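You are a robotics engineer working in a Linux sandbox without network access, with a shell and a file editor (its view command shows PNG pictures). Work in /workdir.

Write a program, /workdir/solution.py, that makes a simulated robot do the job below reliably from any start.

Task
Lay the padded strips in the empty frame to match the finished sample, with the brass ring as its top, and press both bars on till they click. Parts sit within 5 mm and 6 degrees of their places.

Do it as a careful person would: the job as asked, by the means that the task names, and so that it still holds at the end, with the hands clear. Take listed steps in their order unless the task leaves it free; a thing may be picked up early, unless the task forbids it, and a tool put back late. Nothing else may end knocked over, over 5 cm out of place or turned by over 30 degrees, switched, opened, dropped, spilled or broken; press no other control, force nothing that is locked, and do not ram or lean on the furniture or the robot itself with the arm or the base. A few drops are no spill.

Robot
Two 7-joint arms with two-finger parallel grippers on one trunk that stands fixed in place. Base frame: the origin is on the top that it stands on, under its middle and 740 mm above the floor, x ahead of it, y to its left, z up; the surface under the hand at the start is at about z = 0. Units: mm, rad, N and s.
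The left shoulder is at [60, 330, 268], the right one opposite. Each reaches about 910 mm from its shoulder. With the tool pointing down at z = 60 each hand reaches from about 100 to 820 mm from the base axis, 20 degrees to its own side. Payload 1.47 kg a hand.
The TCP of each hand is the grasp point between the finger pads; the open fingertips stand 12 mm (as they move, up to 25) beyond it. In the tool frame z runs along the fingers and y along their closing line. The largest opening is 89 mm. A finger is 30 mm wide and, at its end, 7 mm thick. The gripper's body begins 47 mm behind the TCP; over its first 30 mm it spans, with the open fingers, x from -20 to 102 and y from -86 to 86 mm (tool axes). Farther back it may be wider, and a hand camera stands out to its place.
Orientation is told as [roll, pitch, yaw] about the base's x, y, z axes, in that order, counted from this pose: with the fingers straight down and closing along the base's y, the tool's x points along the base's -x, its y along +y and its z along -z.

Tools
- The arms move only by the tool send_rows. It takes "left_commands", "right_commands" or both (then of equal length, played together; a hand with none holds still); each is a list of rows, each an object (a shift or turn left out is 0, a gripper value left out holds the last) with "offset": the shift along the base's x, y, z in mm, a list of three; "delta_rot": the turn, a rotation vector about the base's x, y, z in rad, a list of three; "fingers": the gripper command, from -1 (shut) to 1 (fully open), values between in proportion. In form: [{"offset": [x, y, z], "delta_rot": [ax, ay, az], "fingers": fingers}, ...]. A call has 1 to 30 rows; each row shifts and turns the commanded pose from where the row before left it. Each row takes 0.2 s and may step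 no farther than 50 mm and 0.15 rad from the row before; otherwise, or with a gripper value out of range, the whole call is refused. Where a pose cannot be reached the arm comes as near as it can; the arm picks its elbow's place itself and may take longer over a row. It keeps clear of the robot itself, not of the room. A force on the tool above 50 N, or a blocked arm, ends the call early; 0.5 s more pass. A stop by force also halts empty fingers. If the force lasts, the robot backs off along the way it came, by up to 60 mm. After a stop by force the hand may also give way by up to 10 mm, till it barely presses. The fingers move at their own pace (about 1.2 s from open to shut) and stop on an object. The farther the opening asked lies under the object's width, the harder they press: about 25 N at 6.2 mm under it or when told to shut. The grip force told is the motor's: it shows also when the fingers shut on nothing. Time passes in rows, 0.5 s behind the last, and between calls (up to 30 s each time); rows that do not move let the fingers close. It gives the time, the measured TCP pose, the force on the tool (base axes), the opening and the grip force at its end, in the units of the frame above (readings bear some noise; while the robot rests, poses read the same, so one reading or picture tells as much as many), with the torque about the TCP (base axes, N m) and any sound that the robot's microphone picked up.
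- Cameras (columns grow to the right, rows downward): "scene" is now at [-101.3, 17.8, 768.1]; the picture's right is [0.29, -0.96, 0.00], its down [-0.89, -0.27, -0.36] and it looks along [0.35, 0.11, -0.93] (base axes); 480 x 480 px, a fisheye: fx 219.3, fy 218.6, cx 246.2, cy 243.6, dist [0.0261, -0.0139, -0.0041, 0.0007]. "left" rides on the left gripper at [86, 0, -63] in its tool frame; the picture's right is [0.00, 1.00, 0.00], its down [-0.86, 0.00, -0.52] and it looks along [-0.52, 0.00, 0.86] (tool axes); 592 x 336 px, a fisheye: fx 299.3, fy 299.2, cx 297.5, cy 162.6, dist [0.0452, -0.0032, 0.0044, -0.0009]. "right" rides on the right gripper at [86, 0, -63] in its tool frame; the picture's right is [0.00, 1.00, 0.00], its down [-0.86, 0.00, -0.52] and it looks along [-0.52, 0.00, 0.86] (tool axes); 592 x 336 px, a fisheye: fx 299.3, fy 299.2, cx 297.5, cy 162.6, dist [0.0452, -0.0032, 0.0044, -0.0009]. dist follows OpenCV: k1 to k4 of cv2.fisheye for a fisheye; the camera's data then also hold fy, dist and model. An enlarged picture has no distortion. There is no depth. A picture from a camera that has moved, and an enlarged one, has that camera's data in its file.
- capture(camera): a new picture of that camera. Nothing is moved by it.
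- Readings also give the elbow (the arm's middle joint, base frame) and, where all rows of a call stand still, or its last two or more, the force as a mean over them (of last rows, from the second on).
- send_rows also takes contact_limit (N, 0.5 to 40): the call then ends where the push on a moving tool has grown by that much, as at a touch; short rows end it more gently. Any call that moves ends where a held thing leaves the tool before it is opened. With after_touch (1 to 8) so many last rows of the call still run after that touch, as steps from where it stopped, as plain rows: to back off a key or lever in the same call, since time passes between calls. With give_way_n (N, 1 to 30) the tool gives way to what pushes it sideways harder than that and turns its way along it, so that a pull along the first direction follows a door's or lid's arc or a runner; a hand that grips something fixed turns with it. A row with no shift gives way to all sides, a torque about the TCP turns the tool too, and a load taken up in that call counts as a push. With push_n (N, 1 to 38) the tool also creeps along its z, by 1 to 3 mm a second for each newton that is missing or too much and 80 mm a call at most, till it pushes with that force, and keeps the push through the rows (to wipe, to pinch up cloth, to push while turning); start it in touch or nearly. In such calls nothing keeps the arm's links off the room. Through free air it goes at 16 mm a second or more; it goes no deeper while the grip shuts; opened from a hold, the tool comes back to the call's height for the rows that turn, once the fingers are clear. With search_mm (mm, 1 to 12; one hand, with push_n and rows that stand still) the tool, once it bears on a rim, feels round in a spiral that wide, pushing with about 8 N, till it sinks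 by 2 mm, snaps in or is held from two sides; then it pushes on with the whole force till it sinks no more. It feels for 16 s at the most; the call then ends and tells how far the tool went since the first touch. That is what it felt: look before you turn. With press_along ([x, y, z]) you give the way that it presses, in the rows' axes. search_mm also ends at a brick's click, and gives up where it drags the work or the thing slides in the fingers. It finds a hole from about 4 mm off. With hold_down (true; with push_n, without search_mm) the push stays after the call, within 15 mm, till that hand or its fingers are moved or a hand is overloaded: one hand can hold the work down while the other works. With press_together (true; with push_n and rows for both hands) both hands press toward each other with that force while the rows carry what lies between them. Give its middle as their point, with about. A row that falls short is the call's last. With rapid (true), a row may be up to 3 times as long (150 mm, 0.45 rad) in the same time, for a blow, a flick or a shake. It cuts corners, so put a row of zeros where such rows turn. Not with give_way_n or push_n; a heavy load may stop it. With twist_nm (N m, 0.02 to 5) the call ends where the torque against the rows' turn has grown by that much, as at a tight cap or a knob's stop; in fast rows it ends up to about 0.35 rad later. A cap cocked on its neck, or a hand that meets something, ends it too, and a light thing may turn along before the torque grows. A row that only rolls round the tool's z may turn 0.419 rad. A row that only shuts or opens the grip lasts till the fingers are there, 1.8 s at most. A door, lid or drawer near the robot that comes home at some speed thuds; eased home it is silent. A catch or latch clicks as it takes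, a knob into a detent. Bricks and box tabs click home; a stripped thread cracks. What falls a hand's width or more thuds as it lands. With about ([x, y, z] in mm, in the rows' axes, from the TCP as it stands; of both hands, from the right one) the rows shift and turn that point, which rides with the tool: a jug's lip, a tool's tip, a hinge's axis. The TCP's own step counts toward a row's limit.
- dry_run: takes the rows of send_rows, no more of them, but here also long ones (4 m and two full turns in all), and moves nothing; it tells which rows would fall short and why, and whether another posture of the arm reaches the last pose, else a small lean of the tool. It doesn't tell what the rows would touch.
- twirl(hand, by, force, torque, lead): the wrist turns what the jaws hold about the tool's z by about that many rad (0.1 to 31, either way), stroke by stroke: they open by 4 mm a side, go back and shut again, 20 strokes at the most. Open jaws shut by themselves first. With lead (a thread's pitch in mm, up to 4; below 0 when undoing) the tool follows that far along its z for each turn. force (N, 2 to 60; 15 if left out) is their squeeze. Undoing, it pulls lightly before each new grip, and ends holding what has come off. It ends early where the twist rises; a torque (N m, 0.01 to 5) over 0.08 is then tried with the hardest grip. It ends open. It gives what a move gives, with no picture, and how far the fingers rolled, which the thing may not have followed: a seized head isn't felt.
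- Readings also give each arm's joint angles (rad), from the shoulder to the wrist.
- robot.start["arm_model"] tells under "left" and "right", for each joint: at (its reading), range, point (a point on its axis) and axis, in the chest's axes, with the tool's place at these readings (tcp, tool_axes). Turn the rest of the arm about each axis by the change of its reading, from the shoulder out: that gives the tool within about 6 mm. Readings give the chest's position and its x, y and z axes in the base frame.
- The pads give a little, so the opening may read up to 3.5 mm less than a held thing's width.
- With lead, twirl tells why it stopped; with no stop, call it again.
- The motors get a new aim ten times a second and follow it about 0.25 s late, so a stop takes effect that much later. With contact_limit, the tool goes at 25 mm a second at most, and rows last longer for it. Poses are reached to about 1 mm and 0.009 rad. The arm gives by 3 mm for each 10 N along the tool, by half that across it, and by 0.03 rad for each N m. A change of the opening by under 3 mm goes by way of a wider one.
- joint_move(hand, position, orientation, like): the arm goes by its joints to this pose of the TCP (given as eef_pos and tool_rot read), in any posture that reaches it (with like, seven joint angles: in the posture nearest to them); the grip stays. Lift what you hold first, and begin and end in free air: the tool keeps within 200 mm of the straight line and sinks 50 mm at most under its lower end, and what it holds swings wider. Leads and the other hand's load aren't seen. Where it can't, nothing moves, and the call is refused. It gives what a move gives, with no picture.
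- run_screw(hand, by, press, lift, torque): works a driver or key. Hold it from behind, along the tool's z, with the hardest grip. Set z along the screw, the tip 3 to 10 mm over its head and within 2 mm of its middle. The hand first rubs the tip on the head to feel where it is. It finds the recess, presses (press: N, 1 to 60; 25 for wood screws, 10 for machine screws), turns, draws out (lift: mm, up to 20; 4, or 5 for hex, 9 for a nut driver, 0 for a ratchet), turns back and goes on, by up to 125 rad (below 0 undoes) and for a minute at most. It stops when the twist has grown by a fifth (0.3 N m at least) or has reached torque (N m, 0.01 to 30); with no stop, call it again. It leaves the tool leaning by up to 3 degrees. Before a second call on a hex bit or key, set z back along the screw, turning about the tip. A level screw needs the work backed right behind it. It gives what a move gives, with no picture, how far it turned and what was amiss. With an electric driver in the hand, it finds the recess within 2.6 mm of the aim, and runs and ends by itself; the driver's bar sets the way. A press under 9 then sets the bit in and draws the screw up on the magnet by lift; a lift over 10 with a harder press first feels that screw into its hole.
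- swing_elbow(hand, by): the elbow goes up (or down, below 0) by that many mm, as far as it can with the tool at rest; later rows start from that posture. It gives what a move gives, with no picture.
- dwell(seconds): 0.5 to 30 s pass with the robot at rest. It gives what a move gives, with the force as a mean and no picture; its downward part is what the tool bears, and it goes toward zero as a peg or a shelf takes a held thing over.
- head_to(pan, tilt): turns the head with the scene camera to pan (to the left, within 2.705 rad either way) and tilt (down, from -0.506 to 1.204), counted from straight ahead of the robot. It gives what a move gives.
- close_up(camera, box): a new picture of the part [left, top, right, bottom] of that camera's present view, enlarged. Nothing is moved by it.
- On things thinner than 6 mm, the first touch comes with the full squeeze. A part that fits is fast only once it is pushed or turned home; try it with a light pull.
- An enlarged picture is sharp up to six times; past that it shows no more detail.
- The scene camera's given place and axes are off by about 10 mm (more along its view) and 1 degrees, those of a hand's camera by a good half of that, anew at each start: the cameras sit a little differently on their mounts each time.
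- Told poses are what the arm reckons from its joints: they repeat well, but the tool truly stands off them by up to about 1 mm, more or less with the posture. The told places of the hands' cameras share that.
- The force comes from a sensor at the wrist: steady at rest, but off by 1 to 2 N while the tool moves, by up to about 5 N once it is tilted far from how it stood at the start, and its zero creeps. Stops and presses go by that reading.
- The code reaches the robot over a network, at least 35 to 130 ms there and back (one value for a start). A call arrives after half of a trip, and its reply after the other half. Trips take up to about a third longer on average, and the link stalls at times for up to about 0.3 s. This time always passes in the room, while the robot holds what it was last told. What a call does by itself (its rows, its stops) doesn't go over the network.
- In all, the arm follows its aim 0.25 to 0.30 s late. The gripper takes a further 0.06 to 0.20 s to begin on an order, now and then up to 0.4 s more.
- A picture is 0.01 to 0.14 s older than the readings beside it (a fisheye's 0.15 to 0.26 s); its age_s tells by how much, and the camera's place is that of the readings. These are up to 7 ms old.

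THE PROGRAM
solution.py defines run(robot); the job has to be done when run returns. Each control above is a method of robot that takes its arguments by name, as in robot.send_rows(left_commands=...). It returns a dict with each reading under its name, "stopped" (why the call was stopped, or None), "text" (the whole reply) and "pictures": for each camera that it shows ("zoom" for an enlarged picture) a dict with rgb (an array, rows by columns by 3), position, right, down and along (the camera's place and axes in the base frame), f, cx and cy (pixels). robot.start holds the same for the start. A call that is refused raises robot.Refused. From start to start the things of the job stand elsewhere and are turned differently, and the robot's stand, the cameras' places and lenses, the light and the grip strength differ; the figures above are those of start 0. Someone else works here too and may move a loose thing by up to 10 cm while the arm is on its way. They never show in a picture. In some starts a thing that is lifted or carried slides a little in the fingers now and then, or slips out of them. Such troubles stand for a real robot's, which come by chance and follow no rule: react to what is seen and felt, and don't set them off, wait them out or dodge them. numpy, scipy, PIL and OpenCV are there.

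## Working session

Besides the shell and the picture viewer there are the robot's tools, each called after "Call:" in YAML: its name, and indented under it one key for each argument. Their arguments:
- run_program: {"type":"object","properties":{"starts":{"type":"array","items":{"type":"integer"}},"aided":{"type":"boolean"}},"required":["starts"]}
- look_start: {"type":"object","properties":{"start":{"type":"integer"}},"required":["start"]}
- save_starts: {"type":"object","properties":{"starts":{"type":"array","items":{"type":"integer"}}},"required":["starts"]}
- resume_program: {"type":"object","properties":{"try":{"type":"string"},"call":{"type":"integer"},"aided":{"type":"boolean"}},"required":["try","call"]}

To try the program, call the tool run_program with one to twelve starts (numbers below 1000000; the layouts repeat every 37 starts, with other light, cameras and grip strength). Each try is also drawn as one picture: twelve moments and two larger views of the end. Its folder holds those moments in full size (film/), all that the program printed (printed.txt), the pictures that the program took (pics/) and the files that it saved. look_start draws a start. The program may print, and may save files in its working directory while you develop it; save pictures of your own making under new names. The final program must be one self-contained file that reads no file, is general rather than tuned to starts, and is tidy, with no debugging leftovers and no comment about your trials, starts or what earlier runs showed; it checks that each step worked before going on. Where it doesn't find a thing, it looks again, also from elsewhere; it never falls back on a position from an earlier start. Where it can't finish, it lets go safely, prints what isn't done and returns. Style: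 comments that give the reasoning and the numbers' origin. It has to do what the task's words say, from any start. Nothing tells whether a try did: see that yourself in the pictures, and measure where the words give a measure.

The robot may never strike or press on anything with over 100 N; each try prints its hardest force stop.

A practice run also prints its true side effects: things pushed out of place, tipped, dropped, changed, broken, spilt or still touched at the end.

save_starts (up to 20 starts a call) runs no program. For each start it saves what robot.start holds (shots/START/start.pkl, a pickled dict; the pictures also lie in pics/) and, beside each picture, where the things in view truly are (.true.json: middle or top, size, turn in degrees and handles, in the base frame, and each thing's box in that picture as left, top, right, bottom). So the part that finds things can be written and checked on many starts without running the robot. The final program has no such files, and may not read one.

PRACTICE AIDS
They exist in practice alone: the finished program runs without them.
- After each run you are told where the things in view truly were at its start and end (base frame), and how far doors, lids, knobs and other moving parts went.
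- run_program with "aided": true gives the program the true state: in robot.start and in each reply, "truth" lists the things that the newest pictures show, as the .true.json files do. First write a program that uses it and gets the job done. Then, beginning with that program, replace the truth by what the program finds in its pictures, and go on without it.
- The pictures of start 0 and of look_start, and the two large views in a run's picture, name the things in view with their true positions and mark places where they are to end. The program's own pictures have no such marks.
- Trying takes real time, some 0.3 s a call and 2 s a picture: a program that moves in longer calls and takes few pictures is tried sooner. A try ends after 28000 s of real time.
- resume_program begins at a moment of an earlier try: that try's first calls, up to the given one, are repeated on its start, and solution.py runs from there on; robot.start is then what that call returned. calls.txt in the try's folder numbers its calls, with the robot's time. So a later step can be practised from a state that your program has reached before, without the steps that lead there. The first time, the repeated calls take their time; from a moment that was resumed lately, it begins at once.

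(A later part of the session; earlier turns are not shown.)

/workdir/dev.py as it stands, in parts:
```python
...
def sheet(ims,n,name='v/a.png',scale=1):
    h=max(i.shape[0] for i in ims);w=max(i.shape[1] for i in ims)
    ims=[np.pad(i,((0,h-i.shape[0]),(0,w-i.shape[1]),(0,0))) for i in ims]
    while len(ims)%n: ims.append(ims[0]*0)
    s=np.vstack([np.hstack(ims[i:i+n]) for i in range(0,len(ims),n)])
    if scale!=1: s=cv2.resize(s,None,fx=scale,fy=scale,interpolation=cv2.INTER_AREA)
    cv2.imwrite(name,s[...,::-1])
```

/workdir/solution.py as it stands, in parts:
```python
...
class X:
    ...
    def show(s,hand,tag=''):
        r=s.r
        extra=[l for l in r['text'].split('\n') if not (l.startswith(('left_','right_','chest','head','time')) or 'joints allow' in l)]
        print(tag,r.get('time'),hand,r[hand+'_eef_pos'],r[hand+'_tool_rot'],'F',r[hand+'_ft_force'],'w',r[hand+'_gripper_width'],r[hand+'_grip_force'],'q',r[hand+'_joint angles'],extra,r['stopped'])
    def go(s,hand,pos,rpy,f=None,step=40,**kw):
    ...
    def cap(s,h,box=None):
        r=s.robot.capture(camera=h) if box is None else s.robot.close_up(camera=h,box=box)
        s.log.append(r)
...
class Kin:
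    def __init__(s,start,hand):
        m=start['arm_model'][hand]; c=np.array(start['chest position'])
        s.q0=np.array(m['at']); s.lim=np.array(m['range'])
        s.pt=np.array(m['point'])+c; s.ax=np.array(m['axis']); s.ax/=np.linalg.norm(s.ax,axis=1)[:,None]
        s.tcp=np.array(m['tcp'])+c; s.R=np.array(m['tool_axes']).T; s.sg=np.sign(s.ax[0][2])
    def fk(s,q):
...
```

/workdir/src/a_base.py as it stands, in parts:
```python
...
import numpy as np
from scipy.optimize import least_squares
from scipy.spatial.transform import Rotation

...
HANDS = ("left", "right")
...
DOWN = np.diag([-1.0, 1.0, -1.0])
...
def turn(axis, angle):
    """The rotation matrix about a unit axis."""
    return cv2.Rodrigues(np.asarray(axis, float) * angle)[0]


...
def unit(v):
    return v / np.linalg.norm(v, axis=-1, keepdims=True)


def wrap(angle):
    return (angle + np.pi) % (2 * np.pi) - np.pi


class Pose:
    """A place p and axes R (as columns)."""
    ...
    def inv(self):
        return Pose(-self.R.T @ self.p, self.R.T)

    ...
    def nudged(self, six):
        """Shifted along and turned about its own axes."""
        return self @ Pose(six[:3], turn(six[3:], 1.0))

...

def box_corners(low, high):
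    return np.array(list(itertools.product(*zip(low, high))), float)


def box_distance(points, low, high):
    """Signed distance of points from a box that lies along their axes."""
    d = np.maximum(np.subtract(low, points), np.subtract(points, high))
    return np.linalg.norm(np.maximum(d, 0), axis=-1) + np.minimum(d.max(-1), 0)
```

View /workdir/v/a.png

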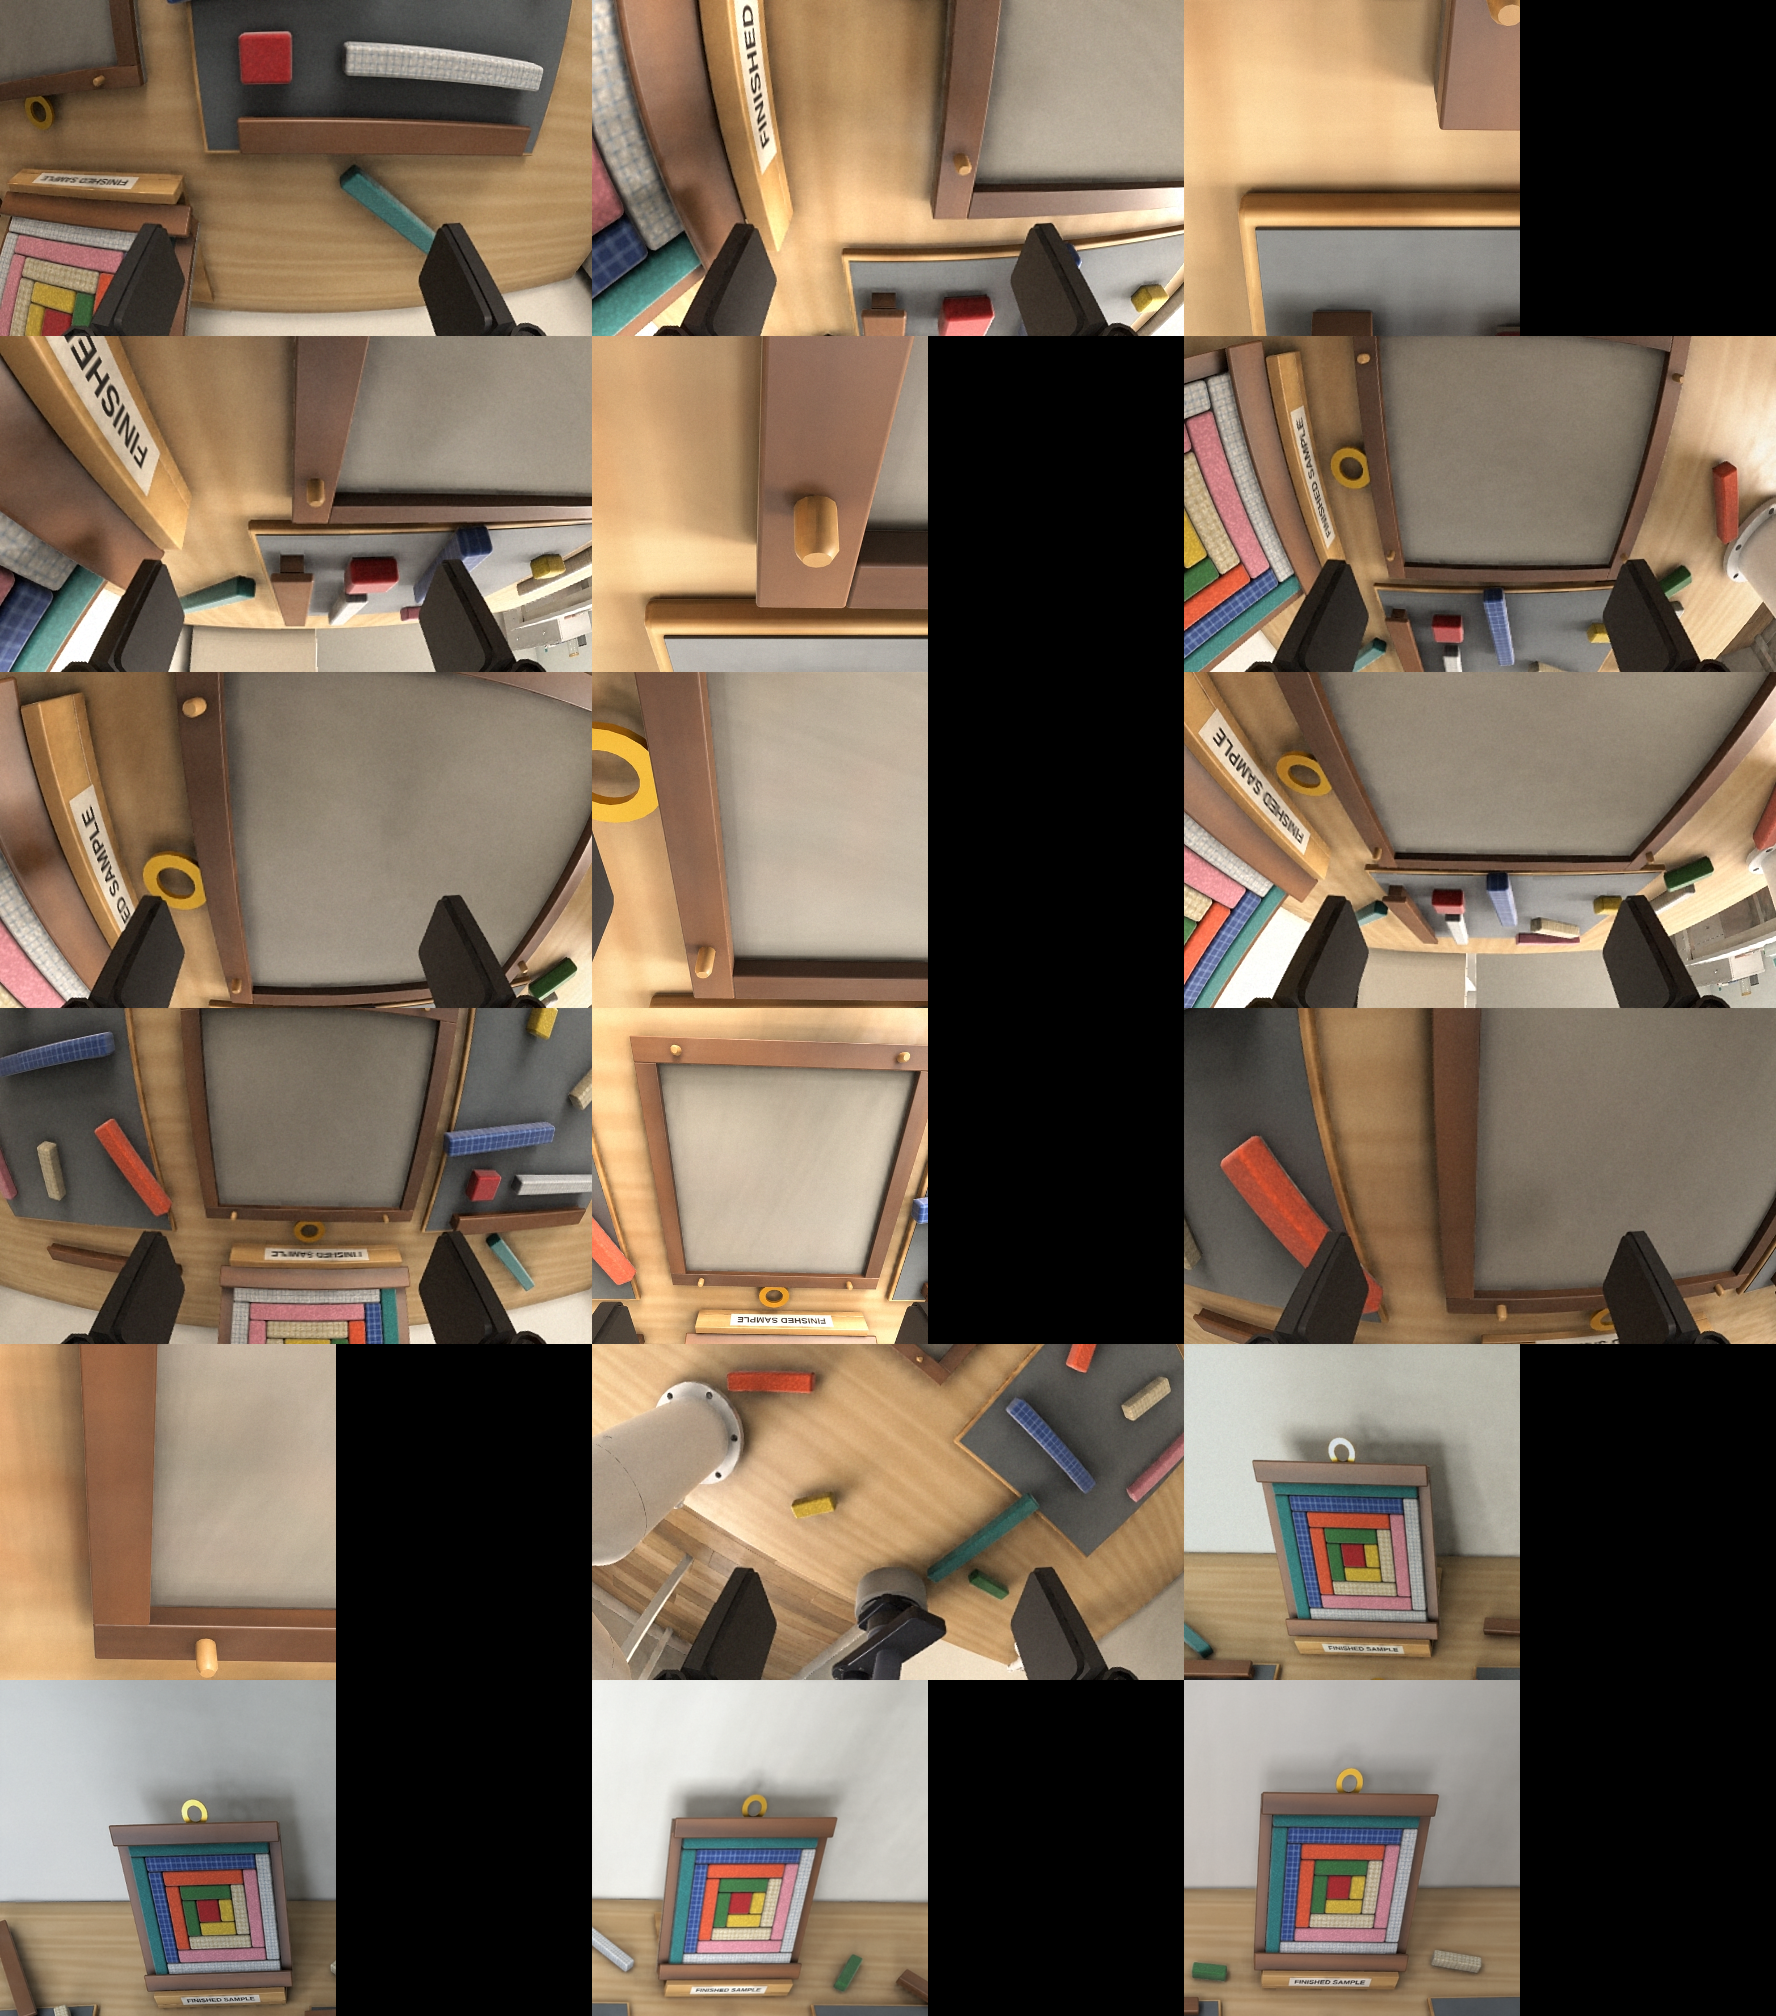

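```bash
cd /workdir; cat >> src/a_base.py <<'E'

def solve(residuals, x, spread, rounds=3, noise=0.5):
    """Gauss-Newton from x that heeds little what lies far out (Cauchy weights).

    Each unknown is believed to lie within its spread of zero. Errors along an edge go
    together, so all the points count only as much as 40 independent ones would.
    """
    x, spread = np.array(x, float), np.asarray(spread, float)
    for _ in range(rounds):
        r = residuals(x)
        J = np.stack([(residuals(x + step) - r) / 1e-3 for step in np.diag(spread * 1e-3)], 1)
        scale = max(noise, np.median(np.abs(r))) * 2
        w = 40 / len(r) / noise ** 2 / (1 + (r / scale) ** 2)
        x -= spread * np.linalg.solve(J.T * w @ J + np.eye(len(x)), J.T * w @ r + x / spread)
    return x


# ---------------------------------------------------------------------------- the parts

# Sizes measured on the parts; heights count from the table.
WIDE, HIGH, SQUARE = 20.0, 18.0, 32.0   # a strip's width and height; the middle patch's side
FLOOR, RAIL = 6.0, 14.0                 # the frame's felt and the top of its rails
INNER, OUTER = 96.6, 112.4              # half the frame's width inside and outside its rails
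RING = 126.0                            # from the frame's middle to the ring's
PEG_ALONG, PEG_ACROSS = 82.0, 104.5     # the four pegs, on the ring's rail and the one opposite
BAR = (225.0, 26.0, 15.0)               # a bar's length, its cap's width, its height
STEM, CAP = 14.0, 5.0                   # the width of a bar's stem and its cap's thickness
CLUTTER = 36.0                          # nothing loose on the table stands higher


class Part:
    """A strip or a bar. Its own x runs along it, its z toward its padded face or cap."""

    def __init__(self, colour, size, slot):
        self.colour, self.size, self.slot = colour, np.array(size, float), slot
        self.half = self.size / 2
        self.is_bar = colour == "brown"
        self.pose = None       # where it was last seen
        self.done = False
        x, y, z = self.half
        if self.is_bar:
            self.vertices = np.vstack([box_corners((-x, -y, z - CAP), (x, y, z)),
                                       box_corners((-x, -STEM / 2, -z), (x, STEM / 2, -z))[::2]])
        else:
            # The padding rounds every edge by 3 mm except those of the flat backing.
            quarter = [(1, 0, 0), (0.87, 0.5, 0), (0.5, 0.87, 0), (0, 1, 0)]
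            dome = [(0.87, 0, 0.5), (0.5, 0, 0.87), (0, 0.87, 0.5), (0, 0.5, 0.87),
                    (0.58, 0.58, 0.58), (0, 0, 1)]
            corner = np.vstack([self.half - 3 + 3 * np.array(quarter + dome),
                                (x - 3, y - 3, -z) + 3 * np.array(quarter)])
            self.vertices = np.vstack([corner * (i, j, 1) for i in (1, -1) for j in (1, -1)])

    def __str__(self):
        return "a bar" if self.is_bar else f"the {self.colour} piece of {self.size[0]:.0f} mm"

    def resting(self, x, y, R, ground):
        """Its pose with the axes R when it rests on the ground."""
        return Pose((x, y, ground - (self.vertices @ R[2]).min()), R)

E
cat > src/c_see.py <<'E'

# ---------------------------------------------------------------------------- seeing

# Colours as log(R/G), log(B/G) and log G, less those of the table's wood in the same picture:
# that takes out each camera's cast and exposure. Measured on the parts' upper faces.
CLOTHS = {"red": (0.78, 0.30, -0.77), "orange": (0.61, -0.03, -0.41), "pink": (0.21, 0.36, -0.12),
          "yellow": (-0.02, -0.56, 0.10), "green": (-0.60, -0.13, -0.19),
          "teal": (-0.78, 0.29, -0.24), "blue": (-0.40, 0.71, -0.41),
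          "cream": (-0.12, 0.13, 0.23), "white": (-0.19, 0.29, 0.36)}
PALETTE = {**CLOTHS, "brown": (0.08, 0.07, -0.49), "wood": (0, 0, 0), "tray": (-0.22, 0.30, -0.45)}
BACKING = (-0.16, 0.24, -0.15)
GREY = np.array(CLOTHS["white"][:2])


def colour_cost(colour, known):
    """How unlike a known colour each pixel is, as minus a log likelihood.

    Shade and glare wash a colour out toward grey and change its brightness, but keep its hue,
    so the hue is held to most strictly.
    """
    strength = np.linalg.norm(known[:2] - GREY)
    u = (known[:2] - GREY) / strength if strength > 0.1 else unit(-GREY)
    a, b = colour[..., 0] - known[0], colour[..., 1] - known[1]
    along, across = 0.04 + 0.2 * strength, 0.025 + 0.05 * strength
    return (((a * u[0] + b * u[1]) / along) ** 2 + ((a * u[1] - b * u[0]) / across) ** 2
            + ((colour[..., 2] - known[2]) / 0.35) ** 2) / 2 + np.log(along * across)


def classify(colour):
    """For each name in the palette, how likely each pixel is to show that colour."""
    cost = np.stack([colour_cost(colour, known) for known in PALETTE.values()]).astype(np.float32)
    odds = np.exp(cost.min(0) - cost)
    return dict(zip(PALETTE, odds / odds.sum(0)))


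def sample(image, uv):
    uv = uv.astype(np.float32)
    grid = uv if uv.ndim == 3 else uv[None]
    out = cv2.remap(image, grid[..., 0], grid[..., 1], cv2.INTER_LINEAR,
                    borderMode=cv2.BORDER_REPLICATE)
    return out if uv.ndim == 3 else out[0]


class View:
    """A picture with its camera; mount corrects where the camera is told to be."""

    def __init__(self, picture, mount=np.zeros(6)):
        self.rgb = picture["rgb"].astype(np.float32)
        axes = np.stack([picture[k] for k in ("right", "down", "along")], 1)
        self.told = Pose(picture["position"], Rotation.from_matrix(axes).as_matrix())
        self.pose = self.told.nudged(mount)
        self.f = np.array([picture["f"], picture.get("fy", picture["f"])])
        self.centre = np.array([picture["cx"], picture["cy"]])
        self.dist = picture.get("dist")
        self.clear = np.ones(self.rgb.shape[:2], np.float32)
        self.clear[[0, 1, -2, -1]] = self.clear[:, [0, 1, -2, -1]] = 0
        # The added 6 keeps the grain of dark pixels from swamping their ratios.
        log = np.log(cv2.GaussianBlur(self.rgb, (0, 0), 0.8) + 6)
        colour = np.stack([log[..., 0] - log[..., 1], log[..., 2] - log[..., 1], log[..., 1]], -1)
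        self.colour = colour - self.wood(colour[::3, ::3].reshape(-1, 3))

    @staticmethod
    def wood(pixels):
        """The wood is the commonest bright colour whose blue lacks 1.5 times what its red gains."""
        a, b, light = pixels.T
        near = (b < -0.15) & (b > -0.55) & (np.abs(a + 0.65 * b) < 0.08) & (light > 4.4)
        wood = np.array([0.2, -0.3, 4.9], np.float32)
        for _ in range(3):
            if near.sum() > 100:
                wood = np.median(pixels[near], 0)
            near = (np.hypot(a - wood[0], b - wood[1]) < 0.07) & (light > 4.4)
        return wood

    def project(self, points, pose=None):
        pose = pose or self.pose
        q = (points - pose.p) @ pose.R
        if self.dist is None:
            return self.centre + self.f * q[..., :2] / np.maximum(q[..., 2:], 1)
        r = np.hypot(q[..., 0], q[..., 1]) + 1e-9
        angle = np.arctan2(r, q[..., 2])
        bent = angle * np.polyval([*self.dist[::-1], 1], angle ** 2)
        return self.centre + self.f * q[..., :2] * (bent / r)[..., None]

    def shows(self, uv):
        return sample(self.clear, uv) > 0.9

    def pixels_per_mm(self, point):
        return self.f[0] / np.linalg.norm(point - self.pose.p)

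    def block(self, points):
        """Leaves out what a convex body with these points hides."""
        points = points[unit(points - self.pose.p) @ self.pose.R[:, 2] > 0.15]
        if len(points) > 2:
            cv2.fillConvexPoly(self.clear, cv2.convexHull(self.project(points).astype(np.int32)), 0)

    def block_box(self, pose, low, high):
        self.block(pose(box_points(low, high, 5)))

    def block_balls(self, centres, radii):
        for centre, radius in zip(centres, radii):
            self.block(centre + radius * BALL)

    def edges(self, like, uv, normal, reach):
        """Along each normal, the point within reach pixels where like falls from 1 to 0.

        Gives these points and how clear each fall is. The colours say which edge it is; the
        picture's own slope there says where it is, to a part of a pixel.
        """
        t = np.arange(-np.ceil(reach) - 5, np.ceil(reach) + 5.01, 0.5)
        line = uv[:, None] + t[None, :, None] * normal[:, None]
        aside = (normal[:, ::-1] * (1, -1))[:, None]
        total = np.cumsum(np.mean([sample(like, line + k * aside) for k in (-1.5, 0, 1.5)], 0), 1)
        rgb = np.mean([sample(self.rgb, line + k * aside) for k in (-1.5, 0, 1.5)], 0)
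        i = np.arange(10, len(t) - 10)
        fall = (total[:, i - 1] - total[:, i - 9] - total[:, i + 8] + total[:, i]) / 8
        best = (fall * (1 - 0.3 * (t[i] / reach) ** 2)).argmax(1)
        rows = np.arange(len(uv))
        around = rgb[rows[:, None], i[best][:, None] + np.arange(-5, 6)]
        slope = np.linalg.norm(around[:, 2:] - around[:, :-2], axis=-1)
        slope = np.maximum(slope - 0.5 * slope.max(1, keepdims=True), 0) + 1e-6
        found = t[i[best]] + 0.5 * slope @ np.arange(-4, 5) / slope.sum(1)
        return uv + found[:, None] * normal, fall[rows, best]


class Edges:
    """Points on a body's edges, matched with where one view shows those edges."""

    def __init__(self, view, like, pose, points, along, inward, reach):
        uv = view.project(pose(points))
        normal = unit(view.project(pose(points + 0.1 * along)) - uv)[:, ::-1] * (1, -1)
        inside = view.project(pose(points + 0.1 * inward)) - uv
        normal *= -np.sign((inside * normal).sum(1))[:, None]
        shown = view.shows(uv - 3 * normal) & view.shows(uv + 3 * normal)
        self.view, self.tried = view, shown.sum()
        found, clear = view.edges(like, uv, normal, reach)
        good = shown & (clear > 0.3)
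        self.points, self.found, self.normal = points[good], found[good], normal[good]

    def misses(self, pose, camera=None, stretch=1.0):
        uv = self.view.project(pose(self.points * (stretch, 1, 1)), camera)
        return ((uv - self.found) * self.normal).sum(1)

    def support(self, pose, camera=None, stretch=1.0):
        """The share of the edges in view that were found within about a pixel of the body's."""
        return np.exp(-(self.misses(pose, camera, stretch) / 1.5) ** 2).sum() / max(self.tried, 8)


def silhouette(part, eye):
    """The edges that bound a part's coloured faces as seen from eye, in its own axes.

    Gives points on them, their directions, directions into the colour, and the whole outline.
    """
    rays = part.vertices - eye
    w = unit(-eye)
    u = unit(np.cross(w, np.eye(3)[np.abs(w).argmin()]))
    flat = np.stack([rays @ u, rays @ np.cross(w, u)], 1) / np.maximum(rays @ w, 1)[:, None]
    hull = part.vertices[cv2.convexHull(flat.astype(np.float32) * 1e3, returnPoints=False).ravel()]
    sides = [(a, b, -(a + b)) for a, b in zip(hull, np.roll(hull, 1, 0))]
    x, y, z = part.half
    if eye[2] < -z and not part.is_bar:
        # The grey backing is in view: the colour ends at its near edges, not at its far ones.
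        sides = [s for s in sides if max(s[0][2], s[1][2]) > 0.1 - z]
        for s in (1, -1):
            if s * eye[0] > x:
                sides.append((np.array([s * x, 3 - y, -z]), np.array([s * x, y - 3, -z]), Z))
            if s * eye[1] > y:
                sides.append((np.array([3 - x, s * y, -z]), np.array([x - 3, s * y, -z]), Z))
    rows = []
    for a, b, inward in sides:
        # Ends are short but alone tell the place along the part, so they are sampled closer.
        length = np.linalg.norm(b - a)
        count = int(min(length / 2, 6 + length / 8) + 0.4)
        rows += [(a + (b - a) * (k + 0.5) / count, (b - a) / length, unit(inward))
                 for k in range(count)]
    outline = np.concatenate([np.linspace(a, b, 6) for a, b in zip(hull, np.roll(hull, -1, 0))])
    return (*np.array(rows).transpose(1, 0, 2), outline)


def own_colours(view, part, pose):
    """How much each pixel looks like the inside of the part's outline rather than its surround."""
    eye = pose.inv()(view.pose.p)
    inside = np.zeros(view.clear.shape, np.uint8)
    cv2.fillPoly(inside, [view.project(pose(silhouette(part, eye)[3])).round().astype(np.int32)], 1)
    if eye[2] < -part.half[2] and not part.is_bar:
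        backing = box_points(-part.half, part.half * (1, 1, -1), 5)
        cv2.fillConvexPoly(inside, cv2.convexHull(view.project(pose(backing)).astype(np.int32)), 0)
    band = max(5.0, 9 * view.pixels_per_mm(pose.p))
    away = cv2.distanceTransform(1 - inside, cv2.DIST_L2, 3)
    near = away < 2 * band + 8
    bins = np.clip((view.colour[near] + (1.2, 1.2, 2.4)) / (0.04, 0.04, 0.15), 0, (63, 63, 23))
    bins = np.ravel_multi_index(bins.astype(int).T, (64, 64, 24))

    def share(mask):
        count = np.bincount(bins[(mask & (view.clear > 0))[near]], minlength=64 * 64 * 24)
        return gaussian_filter(count.reshape(64, 64, 24) / np.float32(count.sum() + 1), 0.7,
                               truncate=3).ravel()[bins]

    own, other = share(cv2.erode(inside, np.ones((3, 3))) > 0), share((away > 1.5) & (away < band))
    like = np.zeros(inside.shape, np.float32)
    like[near] = own / (own + other + 2e-5)
    return like


def faces_agree(view, part, pose):
    """The share of what the view shows of the part that has the colour its faces should have."""
    eye = pose.inv()(view.pose.p)
    grid = box_points(2 - part.half, part.half - 2, 5)
    agree = total = 1e-3
    for axis, side in itertools.product(range(3), (1, -1)):
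        points = grid[grid[:, axis] == grid[0, axis]]
        points[:, axis] = side * part.half[axis]
        facing = side * unit(eye - points)[:, axis]
        uv = view.project(pose(points))
        weight = view.shows(uv) * (facing > 0.2) * facing / part.size[axis]
        colour = sample(view.colour, uv)
        if part.is_bar:
            right, weight = classify(colour)["brown"] > 0.3, weight * (axis == 2)
        else:
            # Sides lie in shade, so their brightness is made up for before they are judged.
            colour[:, 2] += 0.35 * (1 - side * pose.R[2, axis])
            own = colour_cost(colour, PALETTE[part.colour])
            rivals = [colour_cost(colour, c) for c in (BACKING, PALETTE["wood"], PALETTE["tray"])]
            right = own > rivals[0] if (axis, side) == (2, -1) else own < np.min(rivals, 0) + 1
        agree, total = agree + weight @ right, total + weight.sum()
    return agree / total


@dataclass
class Fit:
    pose: Pose
    length: float
    score: float


def fit_part(views, part, guess, spread, reaches=(8, 4, 2), stretch=1e-4):
    """Fits the part's outline to the views, looking within each of reaches (mm) in turn.

    spread tells how far it may shift along and turn about its own axes from guess.
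    """
    x = np.zeros(7)
    for reach in reaches:
        pose, matches = guess.nudged(x[:6]), []
        for view in views:
            points, along, inward, _ = silhouette(part, pose.inv()(view.pose.p))
            like = own_colours(view, part, pose)
            for _ in range(2):
                pixels = max(2.0, reach * view.pixels_per_mm(pose.p))
            matches.append(Edges(view, like, pose, points, along, inward, pixels))
        if sum(len(m.points) for m in matches) < 10:
            return Fit(guess, part.size[0], 0.0)
        x = solve(lambda y: np.concatenate([m.misses(guess.nudged(y[:6]), stretch=1 + y[6])
                                            for m in matches]), x, (*spread, stretch))
    pose = guess.nudged(x[:6])
    score = np.mean([m.support(pose, stretch=1 + x[6]) * faces_agree(m.view, part, pose)
                     for m in matches])
    return Fit(pose, part.size[0] * (1 + x[6]), score)
E
python3 - <<'E'
s=open('/workdir/src/a_base.py').read()
s=s.replace("from scipy.optimize import least_squares\n","from scipy.ndimage import gaussian_filter\nfrom scipy.optimize import linear_sum_assignment, minimize\n")
s=s.replace('''def box_corners(low, high):
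    return np.array(list(itertools.product(*zip(low, high))), float)
''','''def box_points(low, high, count=2):
    """A grid through a box; with count 2, its corners."""
    return np.array(list(itertools.product(*np.linspace(low, high, count).T)))


# Directions all round, which stand for a ball's surface.
BALL = unit(box_points((-1, -1, -1), (1, 1, 1), 4))
''').replace("box_corners(","box_points(")
open('/workdir/src/a_base.py','w').write(s)
s=open('/workdir/src/c_see.py').read()
s=s.replace("""            for _ in range(2):
                pixels = max""","""            pixels = max""")
open('/workdir/src/c_see.py','w').write(s)
E
cat > src/b_arm.py <<'E'

# ---------------------------------------------------------------------------- the arms

# Straight up, an arm is out of the other's way and hides little from the scene camera.
PARKED = np.array([0.8, -0.1, 0.0, 0.6, 0.0, 0.5, 0.0])

# The links as chains of balls, read off pictures of the arm standing straight up:
# the joint that carries it, from, to (from the shoulder, y toward the other arm) and radius.
LINKS = [(1, (0, 0, 0), (0, 10, 0), 55), (2, (0, 75, 0), (0, 60, 100), 52),
         (2, (0, 60, 100), (0, 0, 170), 50), (3, (0, 0, 170), (52, 0, 293), 52),
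         (4, (52, -70, 293), (-25, -65, 320), 48), (4, (-25, -65, 320), (-25, -30, 430), 46),
         (4, (-25, -30, 430), (-25, 0, 500), 46), (5, (-25, 0, 500), (-25, -10, 635), 45),
         (5, (-25, -10, 635), (-25, -50, 635), 45), (6, (-25, 0, 635), (-101, 0, 635), 45),
         (6, (-101, 0, 635), (-101, 0, 740), 42)]


def chain(a, b, radius):
    """Balls (x, y, z, radius) along a line, no farther apart than their radius."""
    count = int(np.linalg.norm(np.subtract(b, a)) / radius) + 2
    return np.linspace((*a, radius), (*b, radius), count)


# The scene camera's pole, with its foot and the bracket above that.
POLE = np.vstack([chain((0, 0, 5), (0, 0, 30), 48), chain((0, 0, 60), (0, 0, 100), 30),
                  chain((-50, 0, 102), (45, 0, 102), 26), chain((0, 0, 120), (-130, 0, 760), 22)])


def fingertip(opening):
    """How far the tips stand beyond the TCP: each finger swings on a link of 55 mm."""
    return np.sqrt(55 ** 2 - ((opening - 18) / 2) ** 2) - 30.04


def hand_balls(opening):
    """The gripper with its camera as balls in the tool's axes."""
    tip, y = fingertip(opening), opening / 2
    balls = [(0, 0, -75, 35), (0, 0, -110, 40), (88, 0, -68, 18), (55, 0, -85, 20),
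             (-38, 0, -90, 20)]
    for s in (1, -1):
        balls += [(x, s * (y + 3.5), tip - 3.5, 3.5) for x in (-11.5, 0, 11.5)]
        balls += [(x, s * (y + 7), tip - 24, 7) for x in (-8, 8)]
        balls += [(0, s * (y + 14), tip - 45, 14), (0, s * (y + 26), -50, 16)]
    return np.array(balls, float)


def ball_gaps(a, b):
    """For each set of balls in a, the least gap to any ball in b."""
    apart = np.sqrt(np.maximum((a[..., :3] ** 2).sum(-1)[..., None] + (b[:, :3] ** 2).sum(-1)
                               - 2 * a[..., :3] @ b[:, :3].T, 0))
    return (apart - a[..., 3:] - b[:, 3]).min((-1, -2))


def box_gaps(balls, boxes):
    """For each set of balls, the least gap to any of the boxes (pose, low, high)."""
    gaps = [(box_distance(pose.inv()(balls[..., :3]), low, high) - balls[..., 3]).min(-1)
            for pose, low, high in boxes]
    return np.min(gaps + [np.full(balls.shape[:-2], 1e3)], 0)


class Arm:
    """One arm: what it can reach, what it would meet, and its moves."""

    def __init__(self, robot, hand, readings, furniture):
        self.robot, self.hand, self.readings, self.furniture = robot, hand, readings, furniture
        model = robot.start["arm_model"][hand]
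        chest = Pose(robot.start["chest position"], np.array(robot.start["chest axes"]).T)
        self.limits = np.array(model["range"]).T
        self.points, self.axes = chest(model["point"]), unit(np.array(model["axis"]) @ chest.R.T)
        self.tcp = chest @ Pose(model["tcp"], np.array(model["tool_axes"]).T)
        # The model is told for the start's angles; move it to where all angles are zero.
        R, p = self.links(-np.array([model["at"]]))
        self.points = np.einsum("ijk,ik->ij", R[0, :7], self.points) + p[0, :7]
        self.axes = np.einsum("ijk,ik->ij", R[0, :7], self.axes)
        self.tcp = Pose(p[0, 7], R[0, 7]) @ self.tcp
        self.shoulder = self.points[0]
        inward = (1, -np.sign(self.shoulder[1]), 1)
        chains = [chain(self.shoulder + np.multiply(a, inward),
                        self.shoulder + np.multiply(b, inward), r) for _, a, b, r in LINKS]
        self.link_balls = np.vstack(chains)
        self.link_of = np.concatenate([[link[0]] * len(c) for link, c in zip(LINKS, chains)])
        self.column = np.vstack([chain(self.shoulder * (1, 1, 0), self.shoulder, 52),
                                 (*self.shoulder[:2], -30, 75)])
        self.other = None
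        self.mount = np.zeros(6)      # the correction of its camera's told place
        self.load = np.zeros((0, 4))  # what it carries, as balls in the tool's axes
        self.aim = self.pose          # the pose last commanded; rows count from there

    @property
    def pose(self):
        R = Rotation.from_euler("xyz", self.readings[self.hand + "_tool_rot"]).as_matrix()
        return Pose(self.readings[self.hand + "_eef_pos"], R @ DOWN)

    @property
    def q(self):
        return np.array(self.readings[self.hand + "_joint angles"])

    @property
    def opening(self):
        return float(np.clip(self.readings[self.hand + "_gripper_width"], 0, 89))

    @property
    def force(self):
        return np.array(self.readings[self.hand + "_ft_force"])

    def links(self, q):
        """How each link is turned and shifted from the zero posture, for many postures."""
        R, p = [np.tile(np.eye(3), (len(q), 1, 1))], [np.zeros((len(q), 3))]
        for point, axis, angle in zip(self.points, self.axes, q.T):
            K, angle = np.cross(np.eye(3), axis), angle[:, None, None]
            step = np.eye(3) + np.sin(angle) * K + (1 - np.cos(angle)) * (K @ K)
            p.append(p[-1] + np.einsum("nij,nj->ni", R[-1], point - step @ point))
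            R.append(R[-1] @ step)
        return np.stack(R, 1), np.stack(p, 1)

    def tool_at(self, q):
        R, p = self.links(q[None])
        return Pose(p[0, 7], R[0, 7]) @ self.tcp

    def postures(self, poses):
        """Joint angles for each pose with the elbow upright, and whether they reach it well."""
        goal_p, goal_R = np.array([t.p for t in poses]), np.array([t.R for t in poses])
        out = goal_p - 200 * goal_R[:, :, 2] - self.shoulder
        bearing = np.arctan2(out[:, 1], out[:, 0])
        yaw = np.arctan2(-goal_R[:, 0, 1], goal_R[:, 1, 1])
        q = np.tile([0, 0.3, 0, 1.8, 0, 1.0, 0], (len(poses), 1))
        q[:, 0], q[:, 6] = np.sign(self.axes[0, 2]) * np.array([bearing,
                                                                wrap(np.pi - yaw + bearing)])
        for _ in range(22):
            R, p = self.links(q)
            tcp = R[:, 7] @ self.tcp.p + p[:, 7]
            twist = np.cross(R[:, 7] @ self.tcp.R, goal_R, axis=1).sum(2) / 2
            error = np.hstack([(goal_p - tcp) / 300, twist])
            axes = np.einsum("nijk,ik->nij", R[:, :7], self.axes)
            levers = tcp[:, None] - np.einsum("nijk,ik->nij", R[:, :7], self.points) - p[:, :7]
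            Jt = np.concatenate([np.cross(axes, levers) / 300, axes], 2)
            Jt[:, 2] = 0
            step = (Jt @ np.linalg.solve(Jt.transpose(0, 2, 1) @ Jt + 1e-3 * np.eye(6),
                                         error[..., None]))[..., 0]
            q += step / np.maximum(np.abs(step).max(1, keepdims=True) / 0.4, 1)
        q[:, 6] = wrap(q[:, 6])
        # Close to a joint's end or to a straight wrist, rows make the elbow swing far out.
        room = np.minimum(q - self.limits[0], self.limits[1] - q)
        return q, ((np.abs(error).max(1) < 1e-3) & (room.min(1) > 0.12) & (room[:, 6] > 0.2)
                   & (q[:, 3] > 0.62) & (np.abs(q[:, 5]) > 0.12) & (np.abs(q[:, 4]) < 2))

    def balls(self, q, opening, load=None):
        """The balls of the links and those of the hand with its load, for many postures."""
        R, p = self.links(q)
        hand = np.vstack([hand_balls(opening), self.load if load is None else load])
        links = np.einsum("nijk,ik->nij", R[:, self.link_of], self.link_balls[:, :3])
        in_hand = self.tcp(hand[:, :3]) @ R[:, 7].transpose(0, 2, 1) + p[:, 7:]
        return [np.dstack([centres, np.tile(radii, (len(q), 1))]) for centres, radii in
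                ((links + p[:, self.link_of], self.link_balls[:, 3]), (in_hand, hand[:, 3]))]

    def body(self, q=None):
        links, hand = self.balls((self.q if q is None else q)[None], self.opening)
        return np.vstack([self.column, links[0], hand[0]])

    def clearance(self, q, opening, load=None):
        """The gap to the furniture and to the robot itself, with the other arm parked."""
        links, hand = self.balls(q, opening, load)
        moving = np.concatenate([links, hand], 1)
        forearm = np.concatenate([links[:, self.link_of >= 5], hand], 1)
        # The walls are known from the scene camera only, to about 15 mm.
        return np.min([box_gaps(moving, self.furniture) - 10, ball_gaps(forearm, self.column),
                       ball_gaps(moving, np.vstack([POLE, self.other.body(PARKED)])),
                       (links[..., 2] - links[..., 3]).min(1) - CLUTTER], 0)

    def feasible(self, poses, opening, load=None):
        q, reached = self.postures(poses)
        gaps = np.full(len(q), -1e3)
        if reached.any():
            gaps[reached] = self.clearance(q[reached], opening, load)
        return q, gaps
E
cat > build.sh <<'E'
#!/bin/sh
cat src/[a-y]_*.py > lib.py
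if [ -n "$1" ]; then cat lib.py "$1" > solution.py; else cp lib.py solution.py; fi
E
chmod +x build.sh; cat src/[a-y]_*.py > lib.py
cat > t_mask.py <<'E'
from lib import *
from dev import *
import time
class Rb: pass
rb=Rb(); rb.start=pickle.load(open('shots/0/start.pkl','rb'))
rd=dict(rb.start)
A=[Arm(rb,h,rd,[]) for h in HANDS]; A[0].other,A[1].other=A[1],A[0]
for a in A:
    print(a.tool_at(a.q).p,a.pose.p,np.abs(a.tool_at(a.q).R-a.pose.R).max(),a.shoulder,a.tool_at(PARKED).p)
    for z in (38,110,200,300):
        rs=np.arange(100,800,10); P=[Pose(a.shoulder*(1,1,0)+(r,0,z),turn(Z,3)@DOWN) for r in rs]
        t=time.time(); q,g=a.feasible(P,30); print(z,rs[g>0].min(),rs[g>0].max(),(g>0).sum(),rs[g>-999].min(),round(time.time()-t,3))
L=pickle.load(open('runs/008_start0/log.pkl','rb'))
ims=[];last=None
for r in L:
    if 'left_eef_pos' in r: rd.update(r)
    for k,p in r.get('pictures',{}).items():
        a=A[0]; v=View(p); w=a.opening; tip=fingertip(w)
        for s in(1,-1):
            for x,y,z in((16,9,1),(16,19,-16),(20,45,-34)):
                v.block_box(a.pose,(-x,s*(w/2-0.5),-45),(x,s*(w/2+y),tip+z))
        im=p['rgb'].copy(); im[v.clear==0]=im[v.clear==0]//2+np.array([0,90,0],np.uint8); ims.append(cv2.resize(im,None,fx=336/im.shape[0],fy=336/im.shape[0]))
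sheet(ims[:4],2,scale=0.8)
E
python3 t_mask.py
```

```text
[439.70679744 501.21209502 322.14634384] [439.5 501.4 321.8] 0.0008064511582170023 [ 59.868 330.024 268.   ] [ 259.09137561  125.19442868 1099.74878156]
38 250 720 48 250 0.026
110 230 710 49 230 0.019
200 110 690 59 100 0.023
300 100 650 56 100 0.019
[389.88808793  42.0804752  326.08349936] [389.9  41.4 325. ] 0.002208934147149304 [  60.132 -329.976  268.   ] [ 259.23683368 -124.80569913 1099.78150937]
38 250 720 48 250 0.019
110 230 710 49 230 0.016
200 110 690 59 100 0.017
300 100 650 56 100 0.016
```

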